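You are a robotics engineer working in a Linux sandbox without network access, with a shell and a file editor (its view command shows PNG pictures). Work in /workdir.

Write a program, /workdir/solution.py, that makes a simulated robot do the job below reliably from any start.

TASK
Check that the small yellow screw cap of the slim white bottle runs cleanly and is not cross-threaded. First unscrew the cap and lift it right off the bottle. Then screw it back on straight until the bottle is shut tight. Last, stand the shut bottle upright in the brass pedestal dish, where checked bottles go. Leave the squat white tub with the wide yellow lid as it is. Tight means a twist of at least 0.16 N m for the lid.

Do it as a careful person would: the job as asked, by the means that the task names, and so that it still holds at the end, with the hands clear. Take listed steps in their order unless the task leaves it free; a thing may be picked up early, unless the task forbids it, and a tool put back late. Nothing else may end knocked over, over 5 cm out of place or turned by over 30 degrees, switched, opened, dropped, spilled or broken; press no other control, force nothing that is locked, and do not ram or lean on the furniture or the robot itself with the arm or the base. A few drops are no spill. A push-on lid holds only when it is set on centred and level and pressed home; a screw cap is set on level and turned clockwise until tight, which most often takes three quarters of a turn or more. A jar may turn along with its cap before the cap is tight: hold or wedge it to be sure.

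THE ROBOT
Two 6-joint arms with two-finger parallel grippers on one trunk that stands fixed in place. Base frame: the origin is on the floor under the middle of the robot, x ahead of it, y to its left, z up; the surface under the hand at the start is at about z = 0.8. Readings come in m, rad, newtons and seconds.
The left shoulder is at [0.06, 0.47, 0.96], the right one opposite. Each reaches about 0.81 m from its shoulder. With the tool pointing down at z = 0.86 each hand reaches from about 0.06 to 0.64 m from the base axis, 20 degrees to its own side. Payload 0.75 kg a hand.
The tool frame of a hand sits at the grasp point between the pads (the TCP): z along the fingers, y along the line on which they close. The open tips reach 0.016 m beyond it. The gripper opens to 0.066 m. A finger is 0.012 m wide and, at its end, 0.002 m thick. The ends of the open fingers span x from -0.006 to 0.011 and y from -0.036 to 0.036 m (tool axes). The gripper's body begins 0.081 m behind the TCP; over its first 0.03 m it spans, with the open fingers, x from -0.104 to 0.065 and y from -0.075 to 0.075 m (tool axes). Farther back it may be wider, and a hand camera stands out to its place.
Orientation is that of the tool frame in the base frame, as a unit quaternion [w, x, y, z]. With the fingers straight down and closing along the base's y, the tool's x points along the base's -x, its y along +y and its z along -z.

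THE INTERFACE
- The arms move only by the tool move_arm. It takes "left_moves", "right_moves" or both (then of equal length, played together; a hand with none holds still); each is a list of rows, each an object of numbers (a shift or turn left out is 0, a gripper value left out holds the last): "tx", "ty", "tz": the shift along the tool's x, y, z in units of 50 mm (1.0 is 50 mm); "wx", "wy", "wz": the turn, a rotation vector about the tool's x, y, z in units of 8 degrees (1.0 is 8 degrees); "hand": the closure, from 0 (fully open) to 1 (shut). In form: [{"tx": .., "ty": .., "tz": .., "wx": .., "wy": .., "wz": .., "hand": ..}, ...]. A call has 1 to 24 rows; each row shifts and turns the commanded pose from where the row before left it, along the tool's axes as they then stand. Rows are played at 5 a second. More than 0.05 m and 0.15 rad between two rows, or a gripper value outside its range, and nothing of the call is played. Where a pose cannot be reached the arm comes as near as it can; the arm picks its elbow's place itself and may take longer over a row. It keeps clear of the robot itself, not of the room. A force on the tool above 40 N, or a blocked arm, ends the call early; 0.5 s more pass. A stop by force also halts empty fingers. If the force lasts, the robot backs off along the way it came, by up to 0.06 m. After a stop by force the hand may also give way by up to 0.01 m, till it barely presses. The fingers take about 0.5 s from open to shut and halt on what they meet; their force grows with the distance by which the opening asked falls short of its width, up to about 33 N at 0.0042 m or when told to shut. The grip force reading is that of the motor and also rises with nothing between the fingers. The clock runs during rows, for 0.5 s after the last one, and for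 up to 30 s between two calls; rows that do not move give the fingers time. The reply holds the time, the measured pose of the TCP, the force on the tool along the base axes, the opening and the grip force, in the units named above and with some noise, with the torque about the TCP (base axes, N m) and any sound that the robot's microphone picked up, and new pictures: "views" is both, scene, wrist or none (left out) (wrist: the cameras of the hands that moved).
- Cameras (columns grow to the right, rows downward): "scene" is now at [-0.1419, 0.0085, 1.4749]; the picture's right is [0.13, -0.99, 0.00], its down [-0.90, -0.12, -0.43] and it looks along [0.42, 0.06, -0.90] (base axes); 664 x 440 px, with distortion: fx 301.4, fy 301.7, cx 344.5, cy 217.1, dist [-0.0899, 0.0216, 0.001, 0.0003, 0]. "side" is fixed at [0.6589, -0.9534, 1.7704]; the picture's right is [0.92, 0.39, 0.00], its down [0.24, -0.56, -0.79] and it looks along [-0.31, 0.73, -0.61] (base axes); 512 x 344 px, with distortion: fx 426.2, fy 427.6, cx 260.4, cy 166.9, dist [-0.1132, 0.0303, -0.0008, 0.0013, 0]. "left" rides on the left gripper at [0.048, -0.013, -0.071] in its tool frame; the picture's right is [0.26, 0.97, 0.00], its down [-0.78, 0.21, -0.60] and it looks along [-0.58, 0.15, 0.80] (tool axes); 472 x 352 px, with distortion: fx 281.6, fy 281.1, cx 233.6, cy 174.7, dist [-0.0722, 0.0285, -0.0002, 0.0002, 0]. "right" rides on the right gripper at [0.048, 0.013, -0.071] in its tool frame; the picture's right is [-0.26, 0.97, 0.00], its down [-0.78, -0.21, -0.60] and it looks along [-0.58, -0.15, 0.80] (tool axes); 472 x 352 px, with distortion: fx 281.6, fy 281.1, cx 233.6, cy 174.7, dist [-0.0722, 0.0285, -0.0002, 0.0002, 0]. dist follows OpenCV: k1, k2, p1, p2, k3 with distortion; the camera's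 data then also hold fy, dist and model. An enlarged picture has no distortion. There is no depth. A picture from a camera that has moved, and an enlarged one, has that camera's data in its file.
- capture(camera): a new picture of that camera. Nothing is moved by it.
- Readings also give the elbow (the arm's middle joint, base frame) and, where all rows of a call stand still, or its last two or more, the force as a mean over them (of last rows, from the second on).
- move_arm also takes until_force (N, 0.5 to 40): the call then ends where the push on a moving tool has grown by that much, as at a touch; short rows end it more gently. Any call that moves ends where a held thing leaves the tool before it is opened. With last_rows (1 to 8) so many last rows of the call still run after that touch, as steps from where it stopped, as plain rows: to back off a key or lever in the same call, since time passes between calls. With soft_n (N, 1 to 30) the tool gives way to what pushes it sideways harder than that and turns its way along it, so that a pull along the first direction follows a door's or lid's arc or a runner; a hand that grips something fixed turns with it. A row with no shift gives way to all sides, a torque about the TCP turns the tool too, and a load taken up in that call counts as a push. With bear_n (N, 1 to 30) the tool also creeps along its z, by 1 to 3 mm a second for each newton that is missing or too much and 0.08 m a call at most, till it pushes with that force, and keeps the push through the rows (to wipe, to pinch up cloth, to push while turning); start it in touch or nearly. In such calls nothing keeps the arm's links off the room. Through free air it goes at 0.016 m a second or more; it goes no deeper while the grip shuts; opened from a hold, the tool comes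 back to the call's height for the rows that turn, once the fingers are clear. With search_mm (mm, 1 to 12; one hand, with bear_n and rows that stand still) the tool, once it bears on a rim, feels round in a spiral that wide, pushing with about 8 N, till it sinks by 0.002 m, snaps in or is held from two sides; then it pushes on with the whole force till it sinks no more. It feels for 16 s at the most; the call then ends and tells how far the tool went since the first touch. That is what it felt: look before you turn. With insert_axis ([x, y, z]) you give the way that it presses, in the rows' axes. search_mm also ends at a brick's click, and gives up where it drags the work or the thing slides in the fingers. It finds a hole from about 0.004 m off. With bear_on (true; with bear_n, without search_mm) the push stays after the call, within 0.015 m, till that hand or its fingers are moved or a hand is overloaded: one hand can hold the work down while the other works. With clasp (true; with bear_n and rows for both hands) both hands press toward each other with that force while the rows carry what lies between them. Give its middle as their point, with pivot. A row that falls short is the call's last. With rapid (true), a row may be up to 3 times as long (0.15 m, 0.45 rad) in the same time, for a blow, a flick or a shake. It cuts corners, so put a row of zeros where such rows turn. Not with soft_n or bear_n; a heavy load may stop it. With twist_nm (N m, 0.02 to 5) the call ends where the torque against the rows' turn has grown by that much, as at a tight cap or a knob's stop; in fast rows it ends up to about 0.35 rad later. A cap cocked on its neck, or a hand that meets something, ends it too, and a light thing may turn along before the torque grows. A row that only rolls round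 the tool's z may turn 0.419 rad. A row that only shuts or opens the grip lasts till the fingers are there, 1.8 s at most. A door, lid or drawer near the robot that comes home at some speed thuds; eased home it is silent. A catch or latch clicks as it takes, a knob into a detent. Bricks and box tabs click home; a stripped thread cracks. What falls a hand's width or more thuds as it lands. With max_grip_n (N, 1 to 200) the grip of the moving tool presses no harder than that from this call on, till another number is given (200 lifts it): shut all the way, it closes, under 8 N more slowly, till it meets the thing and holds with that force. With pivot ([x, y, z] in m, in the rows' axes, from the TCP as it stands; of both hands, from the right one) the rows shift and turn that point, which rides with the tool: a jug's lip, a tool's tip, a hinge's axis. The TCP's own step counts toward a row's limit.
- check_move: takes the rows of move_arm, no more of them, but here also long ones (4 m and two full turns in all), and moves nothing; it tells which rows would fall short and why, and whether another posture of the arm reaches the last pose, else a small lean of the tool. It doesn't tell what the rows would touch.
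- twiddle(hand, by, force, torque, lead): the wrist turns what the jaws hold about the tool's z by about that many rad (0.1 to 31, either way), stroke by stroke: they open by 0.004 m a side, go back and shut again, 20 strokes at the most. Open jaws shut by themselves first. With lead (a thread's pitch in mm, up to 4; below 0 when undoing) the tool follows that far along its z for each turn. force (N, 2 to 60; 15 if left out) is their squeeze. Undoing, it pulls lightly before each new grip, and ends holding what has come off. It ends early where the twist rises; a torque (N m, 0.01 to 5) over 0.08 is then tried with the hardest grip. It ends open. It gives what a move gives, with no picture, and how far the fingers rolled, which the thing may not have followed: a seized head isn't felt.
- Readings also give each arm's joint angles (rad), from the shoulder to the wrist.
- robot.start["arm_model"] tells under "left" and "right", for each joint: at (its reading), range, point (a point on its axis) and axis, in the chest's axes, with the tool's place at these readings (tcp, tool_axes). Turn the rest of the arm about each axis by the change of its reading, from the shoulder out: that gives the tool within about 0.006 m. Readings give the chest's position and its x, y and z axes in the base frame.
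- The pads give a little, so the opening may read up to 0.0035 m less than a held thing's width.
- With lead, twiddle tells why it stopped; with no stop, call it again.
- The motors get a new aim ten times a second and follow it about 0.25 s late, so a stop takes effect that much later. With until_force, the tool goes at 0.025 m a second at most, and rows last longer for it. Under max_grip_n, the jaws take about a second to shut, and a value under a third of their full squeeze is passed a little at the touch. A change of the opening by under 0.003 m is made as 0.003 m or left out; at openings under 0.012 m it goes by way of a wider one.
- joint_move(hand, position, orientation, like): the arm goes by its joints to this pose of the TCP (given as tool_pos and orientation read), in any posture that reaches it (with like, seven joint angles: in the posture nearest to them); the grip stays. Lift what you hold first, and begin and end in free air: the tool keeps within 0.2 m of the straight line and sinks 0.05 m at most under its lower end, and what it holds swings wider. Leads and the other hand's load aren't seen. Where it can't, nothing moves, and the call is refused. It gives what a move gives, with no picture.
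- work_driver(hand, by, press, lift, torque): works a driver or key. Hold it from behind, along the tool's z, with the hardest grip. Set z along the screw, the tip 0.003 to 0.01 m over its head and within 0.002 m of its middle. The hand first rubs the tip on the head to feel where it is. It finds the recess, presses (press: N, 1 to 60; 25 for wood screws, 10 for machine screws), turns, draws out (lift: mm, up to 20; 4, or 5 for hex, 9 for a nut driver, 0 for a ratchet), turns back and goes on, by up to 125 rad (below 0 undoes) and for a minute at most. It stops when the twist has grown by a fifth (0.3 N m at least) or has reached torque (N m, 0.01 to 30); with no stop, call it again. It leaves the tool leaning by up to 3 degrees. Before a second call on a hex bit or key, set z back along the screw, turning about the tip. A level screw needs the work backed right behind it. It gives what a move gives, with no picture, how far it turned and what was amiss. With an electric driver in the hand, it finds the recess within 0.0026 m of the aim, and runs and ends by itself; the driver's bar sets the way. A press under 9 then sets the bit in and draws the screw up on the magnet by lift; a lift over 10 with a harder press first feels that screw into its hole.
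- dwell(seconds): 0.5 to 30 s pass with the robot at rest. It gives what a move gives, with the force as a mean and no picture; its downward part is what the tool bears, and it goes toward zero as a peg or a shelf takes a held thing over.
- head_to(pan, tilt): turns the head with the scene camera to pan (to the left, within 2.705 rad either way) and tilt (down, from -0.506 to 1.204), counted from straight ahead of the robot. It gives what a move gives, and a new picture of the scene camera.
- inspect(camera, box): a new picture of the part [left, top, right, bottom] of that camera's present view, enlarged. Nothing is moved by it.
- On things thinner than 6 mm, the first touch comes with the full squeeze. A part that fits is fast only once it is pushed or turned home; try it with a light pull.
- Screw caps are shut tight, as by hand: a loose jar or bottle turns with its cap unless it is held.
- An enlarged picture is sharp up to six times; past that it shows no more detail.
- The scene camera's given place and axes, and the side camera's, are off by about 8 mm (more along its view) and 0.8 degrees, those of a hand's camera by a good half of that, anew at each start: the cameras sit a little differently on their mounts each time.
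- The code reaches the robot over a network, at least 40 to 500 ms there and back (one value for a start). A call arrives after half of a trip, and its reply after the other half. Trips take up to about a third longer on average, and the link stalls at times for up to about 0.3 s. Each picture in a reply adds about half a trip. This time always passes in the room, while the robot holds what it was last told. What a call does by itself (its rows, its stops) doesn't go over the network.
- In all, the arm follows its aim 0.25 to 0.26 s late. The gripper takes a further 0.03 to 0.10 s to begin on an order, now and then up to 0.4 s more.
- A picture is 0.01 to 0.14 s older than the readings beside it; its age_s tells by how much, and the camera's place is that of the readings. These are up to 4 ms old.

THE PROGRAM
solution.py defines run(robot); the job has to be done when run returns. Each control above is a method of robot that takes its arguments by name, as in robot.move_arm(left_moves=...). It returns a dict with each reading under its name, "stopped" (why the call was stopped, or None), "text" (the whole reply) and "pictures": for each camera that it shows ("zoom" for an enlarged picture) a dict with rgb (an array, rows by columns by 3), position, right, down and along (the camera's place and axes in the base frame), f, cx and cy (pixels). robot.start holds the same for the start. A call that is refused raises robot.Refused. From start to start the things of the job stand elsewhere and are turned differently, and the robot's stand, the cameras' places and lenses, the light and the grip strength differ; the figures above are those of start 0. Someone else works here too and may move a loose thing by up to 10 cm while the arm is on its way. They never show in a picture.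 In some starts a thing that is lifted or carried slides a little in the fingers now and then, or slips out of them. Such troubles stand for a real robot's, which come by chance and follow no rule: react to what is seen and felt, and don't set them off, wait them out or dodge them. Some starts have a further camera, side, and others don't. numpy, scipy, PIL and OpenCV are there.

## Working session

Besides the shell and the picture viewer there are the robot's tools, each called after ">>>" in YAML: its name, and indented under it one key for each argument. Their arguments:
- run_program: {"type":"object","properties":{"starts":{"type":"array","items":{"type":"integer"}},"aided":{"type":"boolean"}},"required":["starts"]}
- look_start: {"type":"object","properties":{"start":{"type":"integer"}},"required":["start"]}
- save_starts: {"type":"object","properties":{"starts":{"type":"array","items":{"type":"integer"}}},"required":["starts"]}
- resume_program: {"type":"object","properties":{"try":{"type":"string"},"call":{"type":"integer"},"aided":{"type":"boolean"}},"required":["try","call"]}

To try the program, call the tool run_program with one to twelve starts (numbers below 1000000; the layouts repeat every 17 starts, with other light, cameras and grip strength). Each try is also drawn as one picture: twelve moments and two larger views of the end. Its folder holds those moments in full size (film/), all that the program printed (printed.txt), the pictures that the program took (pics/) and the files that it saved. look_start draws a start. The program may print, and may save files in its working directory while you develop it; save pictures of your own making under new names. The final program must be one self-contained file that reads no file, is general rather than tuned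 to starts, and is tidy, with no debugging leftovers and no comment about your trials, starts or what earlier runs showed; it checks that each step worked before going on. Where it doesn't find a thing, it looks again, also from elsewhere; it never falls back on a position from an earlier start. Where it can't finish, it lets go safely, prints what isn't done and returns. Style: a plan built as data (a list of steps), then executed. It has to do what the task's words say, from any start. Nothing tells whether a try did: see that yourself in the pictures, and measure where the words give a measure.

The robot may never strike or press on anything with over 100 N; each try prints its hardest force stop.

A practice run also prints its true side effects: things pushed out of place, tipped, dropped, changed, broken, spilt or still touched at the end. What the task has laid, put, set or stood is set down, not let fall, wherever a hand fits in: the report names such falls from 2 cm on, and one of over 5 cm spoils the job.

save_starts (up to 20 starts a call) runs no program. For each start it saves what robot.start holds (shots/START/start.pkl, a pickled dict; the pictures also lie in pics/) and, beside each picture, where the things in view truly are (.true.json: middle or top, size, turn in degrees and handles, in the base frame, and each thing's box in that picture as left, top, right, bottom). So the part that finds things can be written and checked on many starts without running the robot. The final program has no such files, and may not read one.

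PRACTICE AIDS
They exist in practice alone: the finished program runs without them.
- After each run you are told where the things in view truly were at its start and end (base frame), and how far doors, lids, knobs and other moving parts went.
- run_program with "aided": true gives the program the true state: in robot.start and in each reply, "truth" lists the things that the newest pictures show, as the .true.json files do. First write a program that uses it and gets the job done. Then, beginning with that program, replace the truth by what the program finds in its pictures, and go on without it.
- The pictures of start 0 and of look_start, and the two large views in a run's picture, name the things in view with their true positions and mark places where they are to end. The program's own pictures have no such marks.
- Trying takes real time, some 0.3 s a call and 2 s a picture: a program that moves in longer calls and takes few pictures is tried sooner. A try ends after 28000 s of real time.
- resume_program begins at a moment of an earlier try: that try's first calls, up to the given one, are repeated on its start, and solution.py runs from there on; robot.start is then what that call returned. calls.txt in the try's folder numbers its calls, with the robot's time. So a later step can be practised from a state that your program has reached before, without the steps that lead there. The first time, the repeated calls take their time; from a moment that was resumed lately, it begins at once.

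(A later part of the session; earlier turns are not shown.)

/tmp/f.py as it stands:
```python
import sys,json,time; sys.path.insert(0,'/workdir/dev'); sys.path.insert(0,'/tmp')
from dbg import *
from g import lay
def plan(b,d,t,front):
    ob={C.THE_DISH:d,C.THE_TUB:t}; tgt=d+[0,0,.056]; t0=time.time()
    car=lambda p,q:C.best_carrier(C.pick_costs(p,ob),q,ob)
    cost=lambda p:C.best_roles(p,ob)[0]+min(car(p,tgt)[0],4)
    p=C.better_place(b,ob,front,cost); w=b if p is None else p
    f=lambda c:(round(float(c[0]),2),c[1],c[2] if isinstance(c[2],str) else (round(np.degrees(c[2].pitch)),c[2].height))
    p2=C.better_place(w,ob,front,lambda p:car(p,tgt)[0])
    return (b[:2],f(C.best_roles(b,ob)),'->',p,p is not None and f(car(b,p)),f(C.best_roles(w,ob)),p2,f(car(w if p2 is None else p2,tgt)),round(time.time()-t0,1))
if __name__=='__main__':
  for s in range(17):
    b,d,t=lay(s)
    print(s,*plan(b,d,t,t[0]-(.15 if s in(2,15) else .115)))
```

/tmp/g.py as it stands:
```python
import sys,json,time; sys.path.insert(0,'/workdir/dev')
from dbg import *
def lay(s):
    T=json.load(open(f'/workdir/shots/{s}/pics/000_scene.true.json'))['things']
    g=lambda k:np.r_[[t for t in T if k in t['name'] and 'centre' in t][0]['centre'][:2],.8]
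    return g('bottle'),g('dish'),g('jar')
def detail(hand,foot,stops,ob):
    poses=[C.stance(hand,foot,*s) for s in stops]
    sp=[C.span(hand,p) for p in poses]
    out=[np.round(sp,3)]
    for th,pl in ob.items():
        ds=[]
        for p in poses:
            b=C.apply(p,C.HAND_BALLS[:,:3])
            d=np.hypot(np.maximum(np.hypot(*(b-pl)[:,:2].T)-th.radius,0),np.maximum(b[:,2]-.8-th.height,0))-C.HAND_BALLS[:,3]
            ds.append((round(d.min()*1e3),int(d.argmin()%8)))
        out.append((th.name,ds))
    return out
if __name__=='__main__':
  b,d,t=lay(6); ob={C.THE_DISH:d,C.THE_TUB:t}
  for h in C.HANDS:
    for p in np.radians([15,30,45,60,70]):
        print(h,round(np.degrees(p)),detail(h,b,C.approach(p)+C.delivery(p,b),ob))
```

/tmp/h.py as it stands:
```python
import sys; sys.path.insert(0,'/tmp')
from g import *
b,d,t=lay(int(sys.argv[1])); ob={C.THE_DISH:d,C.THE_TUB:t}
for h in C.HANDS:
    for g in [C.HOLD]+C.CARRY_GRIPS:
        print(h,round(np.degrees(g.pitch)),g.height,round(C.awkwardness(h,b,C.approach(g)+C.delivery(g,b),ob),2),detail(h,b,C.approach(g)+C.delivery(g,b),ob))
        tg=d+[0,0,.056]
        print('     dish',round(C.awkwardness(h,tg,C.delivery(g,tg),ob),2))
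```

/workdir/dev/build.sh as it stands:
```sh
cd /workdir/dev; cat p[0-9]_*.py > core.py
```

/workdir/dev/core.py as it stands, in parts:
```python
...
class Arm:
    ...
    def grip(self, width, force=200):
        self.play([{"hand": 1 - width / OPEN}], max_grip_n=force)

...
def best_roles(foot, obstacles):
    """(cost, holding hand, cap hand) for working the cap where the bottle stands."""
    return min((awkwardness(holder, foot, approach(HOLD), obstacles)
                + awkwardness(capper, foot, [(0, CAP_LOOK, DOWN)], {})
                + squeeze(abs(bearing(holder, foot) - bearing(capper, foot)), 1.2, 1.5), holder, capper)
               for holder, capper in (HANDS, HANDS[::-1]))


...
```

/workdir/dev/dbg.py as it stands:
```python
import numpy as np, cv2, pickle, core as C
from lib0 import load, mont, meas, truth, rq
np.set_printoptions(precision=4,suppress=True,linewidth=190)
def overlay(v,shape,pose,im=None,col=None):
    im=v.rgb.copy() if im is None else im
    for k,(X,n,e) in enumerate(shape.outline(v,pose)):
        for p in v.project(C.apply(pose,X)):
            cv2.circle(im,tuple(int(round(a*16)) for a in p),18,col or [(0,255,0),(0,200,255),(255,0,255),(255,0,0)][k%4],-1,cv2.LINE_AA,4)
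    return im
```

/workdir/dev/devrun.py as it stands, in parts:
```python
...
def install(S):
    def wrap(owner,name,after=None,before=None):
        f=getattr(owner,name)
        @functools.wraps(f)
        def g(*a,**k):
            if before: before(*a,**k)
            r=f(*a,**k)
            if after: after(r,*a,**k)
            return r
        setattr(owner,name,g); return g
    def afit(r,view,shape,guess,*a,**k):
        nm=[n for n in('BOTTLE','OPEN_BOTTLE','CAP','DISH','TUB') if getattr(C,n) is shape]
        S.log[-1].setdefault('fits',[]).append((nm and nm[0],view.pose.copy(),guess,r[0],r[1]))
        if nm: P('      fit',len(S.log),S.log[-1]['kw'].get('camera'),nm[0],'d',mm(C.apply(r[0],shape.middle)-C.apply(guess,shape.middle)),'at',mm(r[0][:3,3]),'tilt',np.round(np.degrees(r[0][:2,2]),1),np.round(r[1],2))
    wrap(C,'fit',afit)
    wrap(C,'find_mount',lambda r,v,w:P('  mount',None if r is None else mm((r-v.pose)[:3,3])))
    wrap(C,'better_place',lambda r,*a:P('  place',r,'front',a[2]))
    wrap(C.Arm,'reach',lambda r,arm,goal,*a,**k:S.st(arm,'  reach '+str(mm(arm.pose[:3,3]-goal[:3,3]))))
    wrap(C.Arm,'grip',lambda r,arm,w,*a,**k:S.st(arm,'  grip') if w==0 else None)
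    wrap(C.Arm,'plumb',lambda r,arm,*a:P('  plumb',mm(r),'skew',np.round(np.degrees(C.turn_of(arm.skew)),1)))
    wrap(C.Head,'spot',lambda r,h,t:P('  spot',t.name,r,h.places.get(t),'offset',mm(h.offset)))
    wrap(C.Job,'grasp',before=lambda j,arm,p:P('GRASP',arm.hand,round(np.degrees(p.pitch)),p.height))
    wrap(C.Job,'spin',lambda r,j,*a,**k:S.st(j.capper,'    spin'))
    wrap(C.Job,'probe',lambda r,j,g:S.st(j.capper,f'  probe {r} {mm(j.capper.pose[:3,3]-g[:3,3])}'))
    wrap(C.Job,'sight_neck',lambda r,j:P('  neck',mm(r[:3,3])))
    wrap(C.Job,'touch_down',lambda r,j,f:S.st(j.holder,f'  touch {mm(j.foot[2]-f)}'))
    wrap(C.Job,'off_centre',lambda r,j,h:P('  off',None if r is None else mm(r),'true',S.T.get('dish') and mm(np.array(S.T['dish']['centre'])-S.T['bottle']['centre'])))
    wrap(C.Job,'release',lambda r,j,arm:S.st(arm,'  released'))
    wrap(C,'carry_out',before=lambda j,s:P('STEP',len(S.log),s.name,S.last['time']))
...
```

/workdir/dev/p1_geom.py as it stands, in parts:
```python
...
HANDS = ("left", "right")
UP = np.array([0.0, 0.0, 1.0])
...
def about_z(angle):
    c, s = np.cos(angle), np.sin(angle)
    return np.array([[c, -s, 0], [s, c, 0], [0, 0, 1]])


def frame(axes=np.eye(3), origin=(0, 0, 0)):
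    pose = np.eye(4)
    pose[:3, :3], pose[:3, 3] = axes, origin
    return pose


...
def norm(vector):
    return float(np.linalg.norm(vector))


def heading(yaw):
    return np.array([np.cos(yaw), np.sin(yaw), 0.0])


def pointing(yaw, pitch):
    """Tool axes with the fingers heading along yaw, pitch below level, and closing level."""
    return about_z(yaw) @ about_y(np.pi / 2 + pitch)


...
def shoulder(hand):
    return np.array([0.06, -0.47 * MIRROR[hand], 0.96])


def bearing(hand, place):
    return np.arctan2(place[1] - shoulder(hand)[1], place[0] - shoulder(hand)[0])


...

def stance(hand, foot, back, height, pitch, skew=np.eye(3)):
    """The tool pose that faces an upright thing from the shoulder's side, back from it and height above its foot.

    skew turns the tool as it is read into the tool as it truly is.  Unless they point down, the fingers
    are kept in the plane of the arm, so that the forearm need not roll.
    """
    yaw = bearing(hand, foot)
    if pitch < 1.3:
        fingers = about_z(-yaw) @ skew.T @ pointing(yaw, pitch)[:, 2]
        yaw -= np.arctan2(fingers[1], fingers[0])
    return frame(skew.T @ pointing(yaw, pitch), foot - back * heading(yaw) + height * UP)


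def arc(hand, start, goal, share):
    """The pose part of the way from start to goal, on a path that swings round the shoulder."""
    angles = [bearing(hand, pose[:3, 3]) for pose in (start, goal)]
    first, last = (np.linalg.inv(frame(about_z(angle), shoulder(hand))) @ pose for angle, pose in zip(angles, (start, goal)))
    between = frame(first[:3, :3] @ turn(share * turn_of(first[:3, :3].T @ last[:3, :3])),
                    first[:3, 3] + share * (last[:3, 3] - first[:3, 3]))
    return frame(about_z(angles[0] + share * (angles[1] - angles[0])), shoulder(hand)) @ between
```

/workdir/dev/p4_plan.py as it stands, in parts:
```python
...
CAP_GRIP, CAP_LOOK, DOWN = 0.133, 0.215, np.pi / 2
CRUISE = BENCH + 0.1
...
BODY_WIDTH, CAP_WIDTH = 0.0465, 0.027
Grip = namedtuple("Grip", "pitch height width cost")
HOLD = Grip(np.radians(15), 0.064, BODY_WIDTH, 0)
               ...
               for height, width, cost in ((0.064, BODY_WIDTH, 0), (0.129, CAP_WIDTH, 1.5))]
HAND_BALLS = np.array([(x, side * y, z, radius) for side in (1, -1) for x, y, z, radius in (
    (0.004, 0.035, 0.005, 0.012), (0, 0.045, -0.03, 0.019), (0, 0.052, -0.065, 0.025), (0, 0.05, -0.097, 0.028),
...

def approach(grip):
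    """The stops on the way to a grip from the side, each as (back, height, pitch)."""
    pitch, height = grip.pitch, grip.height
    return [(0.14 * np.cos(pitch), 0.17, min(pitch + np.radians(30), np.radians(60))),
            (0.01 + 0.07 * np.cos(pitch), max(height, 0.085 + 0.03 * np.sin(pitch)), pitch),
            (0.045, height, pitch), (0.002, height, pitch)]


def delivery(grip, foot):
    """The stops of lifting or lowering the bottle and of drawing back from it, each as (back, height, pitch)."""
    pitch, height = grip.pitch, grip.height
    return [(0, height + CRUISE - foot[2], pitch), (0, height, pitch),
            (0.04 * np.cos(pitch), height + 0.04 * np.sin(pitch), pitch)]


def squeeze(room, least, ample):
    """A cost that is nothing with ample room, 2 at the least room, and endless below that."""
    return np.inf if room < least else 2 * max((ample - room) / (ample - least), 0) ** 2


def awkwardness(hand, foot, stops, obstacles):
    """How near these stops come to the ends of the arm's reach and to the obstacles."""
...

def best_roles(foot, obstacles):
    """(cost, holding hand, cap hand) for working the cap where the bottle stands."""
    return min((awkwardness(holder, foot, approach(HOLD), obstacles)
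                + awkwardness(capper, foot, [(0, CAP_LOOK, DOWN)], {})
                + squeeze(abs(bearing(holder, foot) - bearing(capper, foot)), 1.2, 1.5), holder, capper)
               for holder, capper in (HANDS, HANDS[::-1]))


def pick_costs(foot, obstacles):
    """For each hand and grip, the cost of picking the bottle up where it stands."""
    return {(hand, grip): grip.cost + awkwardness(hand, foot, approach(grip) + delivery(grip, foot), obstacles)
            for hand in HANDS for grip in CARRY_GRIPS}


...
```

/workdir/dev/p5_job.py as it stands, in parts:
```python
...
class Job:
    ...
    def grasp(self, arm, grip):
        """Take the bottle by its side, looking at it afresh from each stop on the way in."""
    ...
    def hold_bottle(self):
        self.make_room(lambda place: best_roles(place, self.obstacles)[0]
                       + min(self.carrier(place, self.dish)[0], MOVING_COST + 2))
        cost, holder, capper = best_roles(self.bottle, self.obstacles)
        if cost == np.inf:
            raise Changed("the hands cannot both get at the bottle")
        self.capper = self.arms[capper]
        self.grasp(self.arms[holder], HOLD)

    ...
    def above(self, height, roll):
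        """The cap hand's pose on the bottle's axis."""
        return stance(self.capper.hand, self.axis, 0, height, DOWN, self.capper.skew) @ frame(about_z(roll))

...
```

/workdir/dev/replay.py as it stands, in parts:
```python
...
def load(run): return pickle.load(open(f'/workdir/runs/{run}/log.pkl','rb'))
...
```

```bash
cd /workdir/dev && sed -i 's/C.span(hand,p)/C.norm(C.wrist_of(hand,p))/' /tmp/g.py && python3 /tmp/h.py 10 | cut -c1-260
```

```text
left 15 0.064 inf [array([0.402, 0.378, 0.413, 0.456, 0.459, 0.458, 0.418]), ('dish', [(74, 0), (-26, 4), (-19, 4), (-16, 6), (59, 4), (-16, 6), (-13, 4)]), ('tub', [(203, 0), (119, 0), (86, 0), (51, 0), (110, 0), (49, 0), (81, 0)])]
     dish 1.02
left 30 0.064 inf [array([0.465, 0.407, 0.431, 0.474, 0.487, 0.476, 0.442]), ('dish', [(77, 0), (3, 4), (-20, 4), (22, 6), (80, 4), (23, 6), (-6, 4)]), ('tub', [(193, 0), (116, 0), (87, 0), (52, 0), (110, 0), (50, 0), (81, 0)])]
     dish 0.14
left 30 0.129 0 [array([0.465, 0.411, 0.436, 0.478, 0.505, 0.48 , 0.45 ]), ('dish', [(77, 0), (32, 4), (32, 4), (49, 4), (140, 4), (51, 4), (53, 4)]), ('tub', [(193, 0), (128, 0), (109, 0), (82, 0), (169, 0), (81, 0), (115, 0)])]
     dish 0
left 45 0.064 inf [array([0.485, 0.456, 0.464, 0.507, 0.528, 0.509, 0.485]), ('dish', [(86, 0), (34, 4), (-5, 4), (31, 4), (104, 4), (33, 4), (28, 4)]), ('tub', [(175, 0), (110, 0), (88, 0), (53, 0), (110, 0), (51, 0), (80, 0)])]
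     dish 0.16
left 45 0.129 0 [array([0.485, 0.461, 0.475, 0.517, 0.549, 0.519, 0.499]), ('dish', [(86, 0), (57, 4), (57, 4), (73, 4), (165, 4), (74, 4), (88, 4)]), ('tub', [(175, 0), (121, 0), (110, 0), (83, 0), (169, 0), (82, 0), (118, 0)])]
     dish 0
left 60 0.064 1.13 [array([0.512, 0.519, 0.509, 0.552, 0.576, 0.554, 0.54 ]), ('dish', [(104, 0), (64, 4), (20, 4), (51, 4), (130, 4), (53, 4), (63, 4)]), ('tub', [(154, 0), (102, 0), (90, 0), (54, 0), (111, 0), (53, 0), (77, 0)])]
     dish 0.16
left 60 0.129 inf [array([0.512, 0.523, 0.523, 0.565, 0.6  , 0.567, 0.557]), ('dish', [(104, 0), (82, 4), (82, 4), (98, 4), (190, 4), (99, 4), (122, 4)]), ('tub', [(154, 0), (111, 0), (111, 0), (84, 0), (169, 0), (83, 0), (120, 0)])]
     dish 0
right 15 0.064 inf [array([0.265, 0.224, 0.26 , 0.302, 0.306, 0.304, 0.264]), ('dish', [(199, 0), (140, 0), (121, 0), (100, 1), (127, 0), (99, 1), (118, 0)]), ('tub', [(99, 0), (7, 4), (-26, 4), (-26, 4), (67, 4), (-25, 4), (-22, 4)])]
     dish 0.95
right 30 0.064 inf [array([0.328, 0.253, 0.276, 0.319, 0.337, 0.321, 0.287]), ('dish', [(191, 0), (137, 0), (122, 0), (99, 1), (127, 0), (98, 1), (116, 0)]), ('tub', [(99, 0), (32, 0), (-7, 4), (-7, 4), (93, 4), (-7, 4), (13, 4)])]
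     dish 0.14
right 30 0.129 0 [array([0.328, 0.259, 0.284, 0.326, 0.363, 0.328, 0.3  ]), ('dish', [(191, 0), (143, 0), (129, 0), (111, 0), (172, 0), (110, 0), (131, 0)]), ('tub', [(99, 0), (60, 0), (58, 4), (58, 4), (158, 4), (58, 4), (78, 4)])]
     dish 0
right 45 0.064 0.46 [array([0.347, 0.306, 0.311, 0.353, 0.381, 0.355, 0.332]), ('dish', [(177, 0), (132, 0), (120, 1), (96, 1), (127, 0), (95, 1), (114, 0)]), ('tub', [(99, 0), (41, 0), (18, 4), (18, 4), (118, 4), (18, 4), (46, 4)])]
     dish 0.16
right 45 0.129 0 [array([0.347, 0.313, 0.327, 0.367, 0.41 , 0.369, 0.353]), ('dish', [(177, 0), (137, 0), (129, 0), (111, 0), (172, 0), (111, 0), (133, 0)]), ('tub', [(99, 0), (62, 0), (68, 0), (83, 4), (178, 0), (83, 4), (101, 0)])]
     dish 0
right 60 0.064 0.06 [array([0.372, 0.37 , 0.357, 0.399, 0.432, 0.401, 0.39 ]), ('dish', [(160, 0), (126, 0), (117, 1), (94, 1), (128, 0), (93, 1), (110, 1)]), ('tub', [(99, 0), (52, 0), (25, 1), (41, 4), (122, 0), (41, 4), (62, 0)])]
     dish 0.16
right 60 0.129 0 [array([0.372, 0.377, 0.377, 0.417, 0.462, 0.419, 0.413]), ('dish', [(160, 0), (130, 0), (130, 0), (112, 0), (172, 0), (111, 0), (134, 0)]), ('tub', [(99, 0), (67, 0), (67, 0), (95, 0), (177, 0), (96, 0), (110, 0)])]
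     dish 0
```

```bash
cd /workdir/dev && cat > /tmp/i.py <<'E'
import sys; sys.path.insert(0,'/tmp')
from g import *
for s in map(int,sys.argv[1:]):
  b,d,t=lay(s); ob={C.THE_DISH:d,C.THE_TUB:t}; print(s,b,d,t)
  for x in np.arange(.5,.2,-.02):
    r=''
    for y in np.arange(.36,-.37,-.02):
        p=np.array([x,y,.8]); c=C.best_roles(p,ob)
        r+=' D' if C.norm(p-d)<.066 else ' T' if C.norm(p-t)<.036 else ' B' if C.norm(p-b)<.015 else ' .' if c[0]==np.inf else c[1][0]+str(int(c[0]))
    print('%.2f'%x,r)
E
python3 /tmp/i.py 10 6; python3 - <<'E'
import pickle
s=pickle.load(open('/workdir/shots/10/start.pkl','rb'))
for j in s['arm_model']['left']['joints'] if 'joints' in s['arm_model']['left'] else [s['arm_model']['left']]: print(j)
E
```

```text
10 [ 0.38  -0.094  0.8  ] [0.264 0.086 0.8  ] [ 0.33  -0.209  0.8  ]
0.50  . . . . . . . . . . . . . . . . . . . . . . . . . . . . . . . . . . . . .
0.48  . . . . . . . . .r3r3 . . . . . . . . . . . . . . . .l2 . . . . . . . . .
0.46  . . . . . . . . . . . . . . . . . . . . . . . . . . . .l3 . . . . . . . .
0.44  . . . . . . . . . . . . . . . . . . . . . . . . . . . . . . . . . . . . .
0.42  . . . . . . . . . . . . . . . . . . . . . . . . . . . . . . . . . . . . .
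0.40  . . . . . . . . . . . . . . . . . . . . . . . . . . . . . . . . . . . . .
0.38  . . . . . . . . . . . . . . . . . . . . . . B B . . . . . . . . . . . . .
0.36  . . . . . . . . . . . . . . . . . . . . . . . . . . . . T T . . . . . . .
0.34  . . . . . . . . . . . . . . . . . . . . . . . . . . . T T T T . . . . . .
0.32  . . . . . . . . . . . . D D D D . . . . . . . . . . . T T T T . . . . . .
0.30  . . . . . . . . . . . D D D D D D . . . . . . . . . . . T T . . . . . . .
0.28  . . . . . . . . . . . D D D D D D . . . . . . . . . . . . . . . . . . . .
0.26  . . . . . . . . . . . D D D D D D . .r2 . . . . . . . . . . . . . . . . .
0.24  . . . . . . . . . . . D D D D D D .r0r1 . . . . . . . .l2l2l1l1l2 . . . .
0.22  . . . . . . . . . . . . D D D D D .r0r0 . . . . . .l1l1l0l0l0l0l0 . . . .
6 [ 0.396 -0.119  0.8  ] [ 0.273 -0.099  0.8  ] [ 0.33  -0.366  0.8  ]
0.50  . . . . . . . . . . . . . . . . . . . . . . . . . . . . . . . . . . . . .
0.48  . . . . . . . . .r2 . . . . . . . . . . . . . . . . . . . . . . . . . . .
0.46  . . . . . . . .r2 . . . . . . . . . . . . . . . . . . . . . . . . . . . .
0.44  . . . . . . . .r2 . . . . . . . . . . . . . . . . . . . . . . . . . . . .
0.42  . . . . . . .r2 . . . . . . . . . . . . . . . . . . . . . . . . . . . . .
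0.40  . . . . . . .r1 . . . . . . . . . . . . . . . . B . . . . . . . . . . . .
0.38  . . . . . .r1r1 . . . . . . . . . . . . . . . . . . . . . . . . . . . . .
0.36  . . . . . .r1r1 . . . . . . . . . . . . . . . . . . . . . . . . . . . . T
0.34  . . . . . .r0r1 . . . . . . . . . . . . . . . . . . . . . . . . . . . T T
0.32  . . . . .r1r0r1 . . . . . . . . . . . . . D D D D D . . . . . . . . . T T
0.30  . . . . .r0r0r1 . . . . . . . . . . . . D D D D D D . . . . . . . . . . T
0.28  . . . . .r0r0r0r1 . . . . . . . . .l2 . D D D D D D D . . . . . . . . . .
0.26  . . . .r1r0r0r0r1 . . . . . . . .l1l0 . D D D D D D D . . . . . . . . . .
0.24  . . . .r0r0r0r0r0r1r1 . . . . . .l1l0l1 . D D D D D . . . . . . . . . . .
0.22  . . . .r0r0r0r0r0r0r0r1 . . . . .l0l0l0 . D D D D . . . . . . . . . . . .
{'at': [1.0664, 0.39916, 0.0, 0.94824, 0.00105, 1.80781, 1.06517], 'range': [[-3.05433, 3.05433], [-1.81514, 1.22173], [0.0, 0.0], [0.03491, 3.10669], [-3.05433, 3.05433], [-1.8326, 2.19911], [-3.05433, 3.05433]], 'point': [[0.06, 0.47, -0.0481], [0.06, 0.47, 0.0], [0.06, 0.47, 0.0], [0.1429, 0.3199, 0.2533], [0.2371, 0.1492, 0.2976], [0.2842, 0.0638, 0.3197], [0.2834, 0.065, 0.215]], 'axis': [[0.0, 0.0, -1.0], [0.8755, 0.4833, 0.0], [0.0, 0.0, 0.0], [0.8755, 0.4833, 0.0], [-0.4713, 0.8537, -0.2216], [0.8756, 0.4831, -0.001], [0.0075, -0.0115, 0.9999]], 'slides': [False, False, False, False, False, False, False], 'tcp': [0.2828, 0.0661, 0.12], 'tool_axes': [[-1.0, 0.0007, 0.0067], [0.0007, 0.9999, 0.0115], [-0.0067, 0.0115, -0.9999]]}
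```

View /workdir/shots/10/pics/000_scene.png

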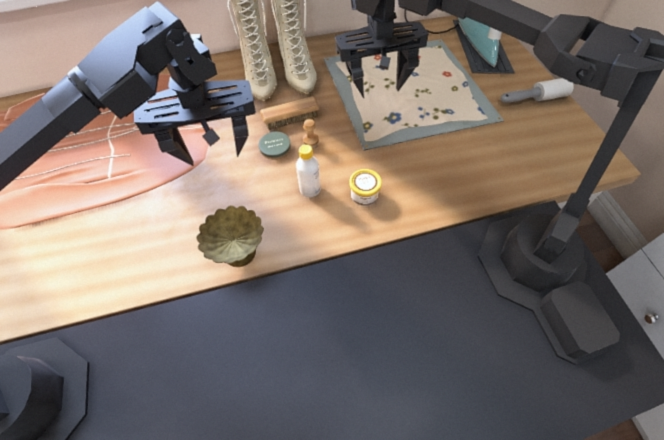

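```bash
cd /workdir/dev && python3 - <<'E'
p='/workdir/dev/p1_geom.py'; s=open(p).read()
a=s.index("def stance("); b=s.index("def arc(")
s=s[:a]+'''def stance(hand, foot, back, height, pitch, veer, skew=np.eye(3)):
    """The tool pose that faces an upright thing, back from it and height above its foot.

    The fingers point pitch below level and veer to the left of the line from the shoulder.
    skew turns the tool as it is read into the tool as it truly is.  Unless they point down, it is
    the fingers as read that keep this heading, so that the forearm need not roll to mend the skew.
    """
    yaw = bearing(hand, foot) + veer
    if pitch < 1.3:
        fingers = about_z(-yaw) @ skew.T @ pointing(yaw, pitch)[:, 2]
        yaw -= np.arctan2(fingers[1], fingers[0])
    return frame(skew.T @ pointing(yaw, pitch), foot - back * heading(yaw) + height * UP)


'''+s[b:]
open(p,'w').write(s)
p='/workdir/dev/p4_plan.py'; s=open(p).read()
a=s.index("Grip = namedtuple"); b=s.index("HAND_BALLS = ")
s=s[:a]+'''Grip = namedtuple("Grip", "pitch veer height width cost")
HOLD_GRIPS = [Grip(np.radians(15), np.radians(veer), 0.064, BODY_WIDTH, abs(veer) / 120)
              for veer in (0, 30, -30, 42, -42, 54, -54, 66, -66, 78, -78)]
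CARRY_GRIPS = [Grip(np.radians(pitch), np.radians(veer), height, width, cost + abs(veer) / 80)
               for pitch in (30, 45, 60) for veer in (0, 40, -40)
               for height, width, cost in ((0.064, BODY_WIDTH, 0), (0.129, CAP_WIDTH, 1.5))]
'''+s[b:]
a=s.index("def approach("); b=s.index("def squeeze(")
s=s[:a]+'''def approach(grip):
    """The stops on the way to a grip from the side, each as (back, height, pitch, veer)."""
    pitch, veer, height = grip[:3]
    return [(0.14 * np.cos(pitch), 0.17, min(pitch + np.radians(30), np.radians(60)), veer),
            (0.01 + 0.07 * np.cos(pitch), max(height, 0.085 + 0.03 * np.sin(pitch)), pitch, veer),
            (0.045, height, pitch, veer), (0.002, height, pitch, veer)]


def delivery(grip, foot):
    """The stops of lifting or lowering the bottle and of drawing back from it."""
    pitch, veer, height = grip[:3]
    return [(0, height + CRUISE - foot[2], pitch, veer), (0, height, pitch, veer),
            (0.045 * np.cos(pitch), height + 0.045 * np.sin(pitch), pitch, veer)]


'''+s[b:]
a=s.index("def best_roles("); b=s.index("def pick_costs(")
s=s[:a]+'''def best_roles(foot, obstacles):
    """(cost, holding hand, its grip, cap hand) for working the cap where the bottle stands."""
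    above = {hand: awkwardness(hand, foot, [(0, CAP_LOOK, DOWN, 0)], {}) for hand in HANDS}
    return min((above[capper] if above[capper] == np.inf else
                above[capper] + grip.cost + awkwardness(holder, foot, approach(grip), obstacles), holder, grip, capper)
               for holder, capper in (HANDS, HANDS[::-1]) for grip in HOLD_GRIPS)


'''+s[b:]
open(p,'w').write(s)
p='/workdir/dev/p5_job.py'; s=open(p).read()
s=s.replace("cost, holder, capper = best_roles","cost, holder, grip, capper = best_roles").replace("self.grasp(self.arms[holder], HOLD)","self.grasp(self.arms[holder], grip)")
s=s.replace("height, DOWN, self.capper.skew","height, DOWN, 0, self.capper.skew")
open(p,'w').write(s)
p='/workdir/dev/devrun.py'; s=open(p).read()
s=s.replace("round(np.degrees(p.pitch)),p.height","round(np.degrees(p.pitch)),round(np.degrees(p.veer)),p.height")
open(p,'w').write(s)
p='/tmp/f.py'; s=open(p).read()
s=s.replace("c[2] if isinstance(c[2],str) else (round(np.degrees(c[2].pitch)),c[2].height)","(round(np.degrees(c[2].pitch)),round(np.degrees(c[2].veer)),c[2].height)")
open(p,'w').write(s)
E
sh build.sh; python3 /tmp/f.py; python3 /tmp/i.py 10 6
```

```text
0 [0.286 0.172] (0.0, 'right', (15, 0, 0.064)) -> None False (0.0, 'right', (15, 0, 0.064)) None (0.71, 'left', (60, 40, 0.064)) 0.1
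1 [0.438 0.106] (1.47, 'right', (15, 0, 0.064)) -> None False (1.47, 'right', (15, 0, 0.064)) None (0.47, 'left', (60, 0, 0.064)) 0.1
2 [ 0.506 -0.161] (inf, 'left', (15, -78, 0.064)) -> [ 0.32 -0.19  0.8 ] (0.0, 'right', (60, 0, 0.064)) (0.0, 'left', (15, 0, 0.064)) None (0.14, 'left', (30, 0, 0.064)) 0.8
3 [ 0.443 -0.145] (0.12, 'left', (15, 0, 0.064)) -> None False (0.12, 'left', (15, 0, 0.064)) None (0.33, 'left', (30, 0, 0.064)) 0.1
4 [ 0.323 -0.201] (0.29, 'left', (15, 0, 0.064)) -> None False (0.29, 'left', (15, 0, 0.064)) None (0.16, 'left', (30, 0, 0.064)) 0.1
5 [ 0.339 -0.235] (inf, 'left', (15, -78, 0.064)) -> [ 0.32 -0.19  0.8 ] (0.0, 'right', (60, 0, 0.064)) (0.25, 'left', (15, 30, 0.064)) None (0.16, 'right', (60, 0, 0.064)) 0.7
6 [ 0.396 -0.119] (3.2, 'left', (15, -54, 0.064)) -> [0.33 0.15 0.8 ] (1.5, 'left', (30, 0, 0.129)) (0.25, 'right', (15, -30, 0.064)) None (0.16, 'left', (60, 0, 0.064)) 1.1
7 [0.352 0.109] (0.0, 'right', (15, 0, 0.064)) -> None False (0.0, 'right', (15, 0, 0.064)) None (0.16, 'left', (60, 0, 0.064)) 0.1
8 [ 0.429 -0.064] (inf, 'left', (15, -78, 0.064)) -> [ 0.34 -0.07  0.8 ] (0.0, 'left', (30, 0, 0.064)) (0.0, 'left', (15, 0, 0.064)) None (0.16, 'left', (60, 0, 0.064)) 0.9
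9 [ 0.319 -0.052] (0.0, 'left', (15, 0, 0.064)) -> None False (0.0, 'left', (15, 0, 0.064)) None (0.16, 'left', (60, 0, 0.064)) 0.1
10 [ 0.38  -0.094] (0.47, 'left', (15, -54, 0.064)) -> None False (0.47, 'left', (15, -54, 0.064)) None (0.22, 'right', (60, 0, 0.064)) 0.1
11 [0.388 0.124] (0.0, 'right', (15, 0, 0.064)) -> None False (0.0, 'right', (15, 0, 0.064)) None (0.94, 'left', (60, 40, 0.064)) 0.1
12 [ 0.342 -0.202] (0.0, 'left', (15, 0, 0.064)) -> None False (0.0, 'left', (15, 0, 0.064)) None (0.16, 'right', (60, 0, 0.064)) 0.1
13 [ 0.334 -0.055] (0.03, 'left', (15, 0, 0.064)) -> None False (0.03, 'left', (15, 0, 0.064)) None (0.16, 'left', (60, 0, 0.064)) 0.1
14 [ 0.286 -0.307] (inf, 'left', (15, -78, 0.064)) -> [ 0.29 -0.21  0.8 ] (0.56, 'right', (60, -40, 0.064)) (0.0, 'left', (15, 0, 0.064)) None (0.14, 'left', (30, 0, 0.064)) 0.9
15 [ 0.393 -0.182] (0.0, 'left', (15, 0, 0.064)) -> None False (0.0, 'left', (15, 0, 0.064)) None (0.19, 'right', (45, 0, 0.064)) 0.1
16 [ 0.382 -0.215] (0.14, 'left', (15, 0, 0.064)) -> None False (0.14, 'left', (15, 0, 0.064)) None (0.87, 'right', (30, 0, 0.064)) 0.1
10 [ 0.38  -0.094  0.8  ] [0.264 0.086 0.8  ] [ 0.33  -0.209  0.8  ]
0.50  . . . . . . . . . . . . . . . . . . . . . . . . . . . . . . . . . . . . .
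0.48  . . . . . . . . .r3r3 . . . . . . . . . . . . . . . .l2 . . . . . . . . .
0.46  . . . . . . . . . .r2r1 . . . . . . . . . . . . .l1l2 .l3 . . . . . . . .
0.44  . . . . . . . . . .r1r0r1 . . . . . . . . . . .l1l0l1 . . . . . . . . . .
0.42  . . . . . . . . .r2r1r1r0r1 . . . . . . . . .l1l0l0l0l2 . . . . . . . . .
0.40  . . . . . . . . . .r3r1r1r1r1 . . . . . . .l1l0l0l0l1 . . . . . . . . . .
0.38  . . . . . . . . . . . .r3r2r2r2 . . . . .l1 B Bl0l0l2 . . . . . . . . . .
0.36  . . . . . . . . . . . . . . . .r2 . . .l3l2l1l0l0l0l1 . T T . . . . . . .
0.34  . . . . . . . . . . . . . . . . . . . . .l2l1l0l0l1l1 T T T T . . . . . .
0.32  . . . . . . . . . . . . D D D D .r2 . . .l2l1l0l1l2 . T T T T . . . . . .
0.30  . . . . . . . . . . . D D D D D D .r3 . .l2l0l0l0l1l1l2 T T . . . . . . .
0.28  . . . . . . . . . . . D D D D D D . . .l4l1l0l0l0l0l0l0 . . . . . . . . .
0.26  . . . . . . . . . . . D D D D D D . .r2l2l0l0l0l0l0l0l0l1 . . . . . . . .
0.24  . . . . . . . . . . . D D D D D D .r0r1l1l0l0l0l0l0l0l0l0l0l1l1l2 . . . .
0.22  . . . . . . . . . . . . D D D D D .r0r0l0l0l0l0l0l0l0l0l0l0l0l0l0 . . . .
6 [ 0.396 -0.119  0.8  ] [ 0.273 -0.099  0.8  ] [ 0.33  -0.366  0.8  ]
0.50  . . . . . . . . . . . . . . . . . . . . . . . . . . . . . . . . . . . . .
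0.48  . . . . . . . . .r2 . . . . . . . . . . . . . . . . . . . . . . . . . . .
0.46  . . . . . . . .r2 .r2r1 . . . . . . . . . . . . .l1l2 . . . . . . . . . .
0.44  . . . . . . . .r2 .r1r0r1 . . . . . . . . . . .l1l0l1 . . . . . . . . . .
0.42  . . . . . . .r2 .r1r0r0r0r1 . . . . . . . . .l1l0l1l2l3 . . . . . . . . .
0.40  . . . . . . .r1 .r0r0r0r0r0r1 . . . . . . .l1l1 Bl2 . . . . . . . . . . .
0.38  . . . . . .r1r1r1r0r0r0r0r0r0r1 . . . . .l2 . . . . . . . . . . . . . . .
0.36  . . . . . .r1r1r1r0r0r0r0r0r0r1r3 . . .l2l3 . . . . . . . . . . . . . . T
0.34  . . . . . .r0r1r0r0r0r0r0r0r0r1 . . . .l2 . . . . . . . . . . . . . . T T
0.32  . . . . .r1r0r1r0r0r0r0r0r0r0r0 . . .l2 . D D D D D . . . . . . . . . T T
0.30  . . . . .r0r0r0r0r0r0r0r0r0r0r0r2 .l2l2 D D D D D D . . . . . . . . . . T
0.28  . . . . .r0r0r0r0r0r0r0r0r0r0r0r1 .l1l1 D D D D D D D . . . . . . . . . .
0.26  . . . .r1r0r0r0r0r0r0r0r0r0r0r0r1l1l0 . D D D D D D D . . . . . . . . . .
0.24  . . . .r0r0r0r0r0r0r0r0r0r0r0r0r0l1l0l1 . D D D D D . . . . . . . . . . .
0.22  . . . .r0r0r0r0r0r0r0r0r0r0r0r0r0l0l0l0 . D D D D . . . . . . . . . . . .
```

>>> run_program:
  starts: [0]
  aided: true

```text
start 0: the program ran to its end; ended at 58 s after 62 calls; force stops 0; side effects: nail remover is still touched; picture: runs/013_start0/film.png
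truly, at the start (base frame, m): micellar water bottle middle [0.286, 0.172, 0.866], turned 171.0 degrees; pedestal dish top [0.262, 0.376, 0.856], turned 107.0 degrees; pedestal dish middle [0.262, 0.376, 0.838], turned 107.0 degrees; lid middle [0.286, 0.172, 0.927], turned 171.0 degrees; neck scarf middle [0.661, -0.451, 0.805], its own corners [[0.482, -0.262, 0.809], [0.478, -0.609, 0.805], [0.82, -0.625, 0.812], [0.825, -0.279, 0.805]], 100% lying open; fourth bench drawer middle [0.408, -0.568, 0.673], slid to 0.0 (shut 0.0, open 0.34); right yoke tassel cord middle [0.624, 0.511, 0.805]; lid middle [0.33, -0.12, 0.848], turned -90.0 degrees; polish dauber middle [0.52, -0.13, 0.837], turned -90.0 degrees; body butter jar middle [0.33, -0.12, 0.825], turned -90.0 degrees; lint roller middle [0.52, -0.78, 0.826], turned -90.0 degrees; right neck tassel cord middle [0.696, 0.535, 0.805]
truly, at the end (base frame, m): micellar water bottle middle [0.286, 0.172, 0.867], turned 171.0 degrees; pedestal dish top [0.262, 0.376, 0.856], turned 107.0 degrees; lid middle [0.286, 0.172, 0.928], turned 171.0 degrees; pedestal dish middle [0.262, 0.376, 0.838], turned 107.0 degrees; lid middle [0.33, -0.12, 0.848], turned -90.0 degrees; body butter jar middle [0.33, -0.12, 0.825], turned -90.0 degrees; polish lid middle [0.53, -0.04, 0.815], turned -90.0 degrees; polish tin middle [0.53, -0.04, 0.808], turned -90.0 degrees; polish dauber middle [0.52, -0.13, 0.837], turned -90.0 degrees; shoe brush middle [0.625, -0.1, 0.82], turned -85.0 degrees
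truly, parts that move: fourth bench drawer slides from 0 (shut) to 340 (open) mm: 0 at the start, 0 to 0 on the way, 0 at the end; second bench drawer slides from 0 (shut) to 340 (open) mm: 0 at the start, 0 to 0 on the way, 0 at the end
Stopped: the cap hand does not see the bottle. Not done: unscrew the cap; lift the cap right off; set the cap back on straight; screw the cap tight; let go of the cap and the bottle; stand the bottle in the dish.
```

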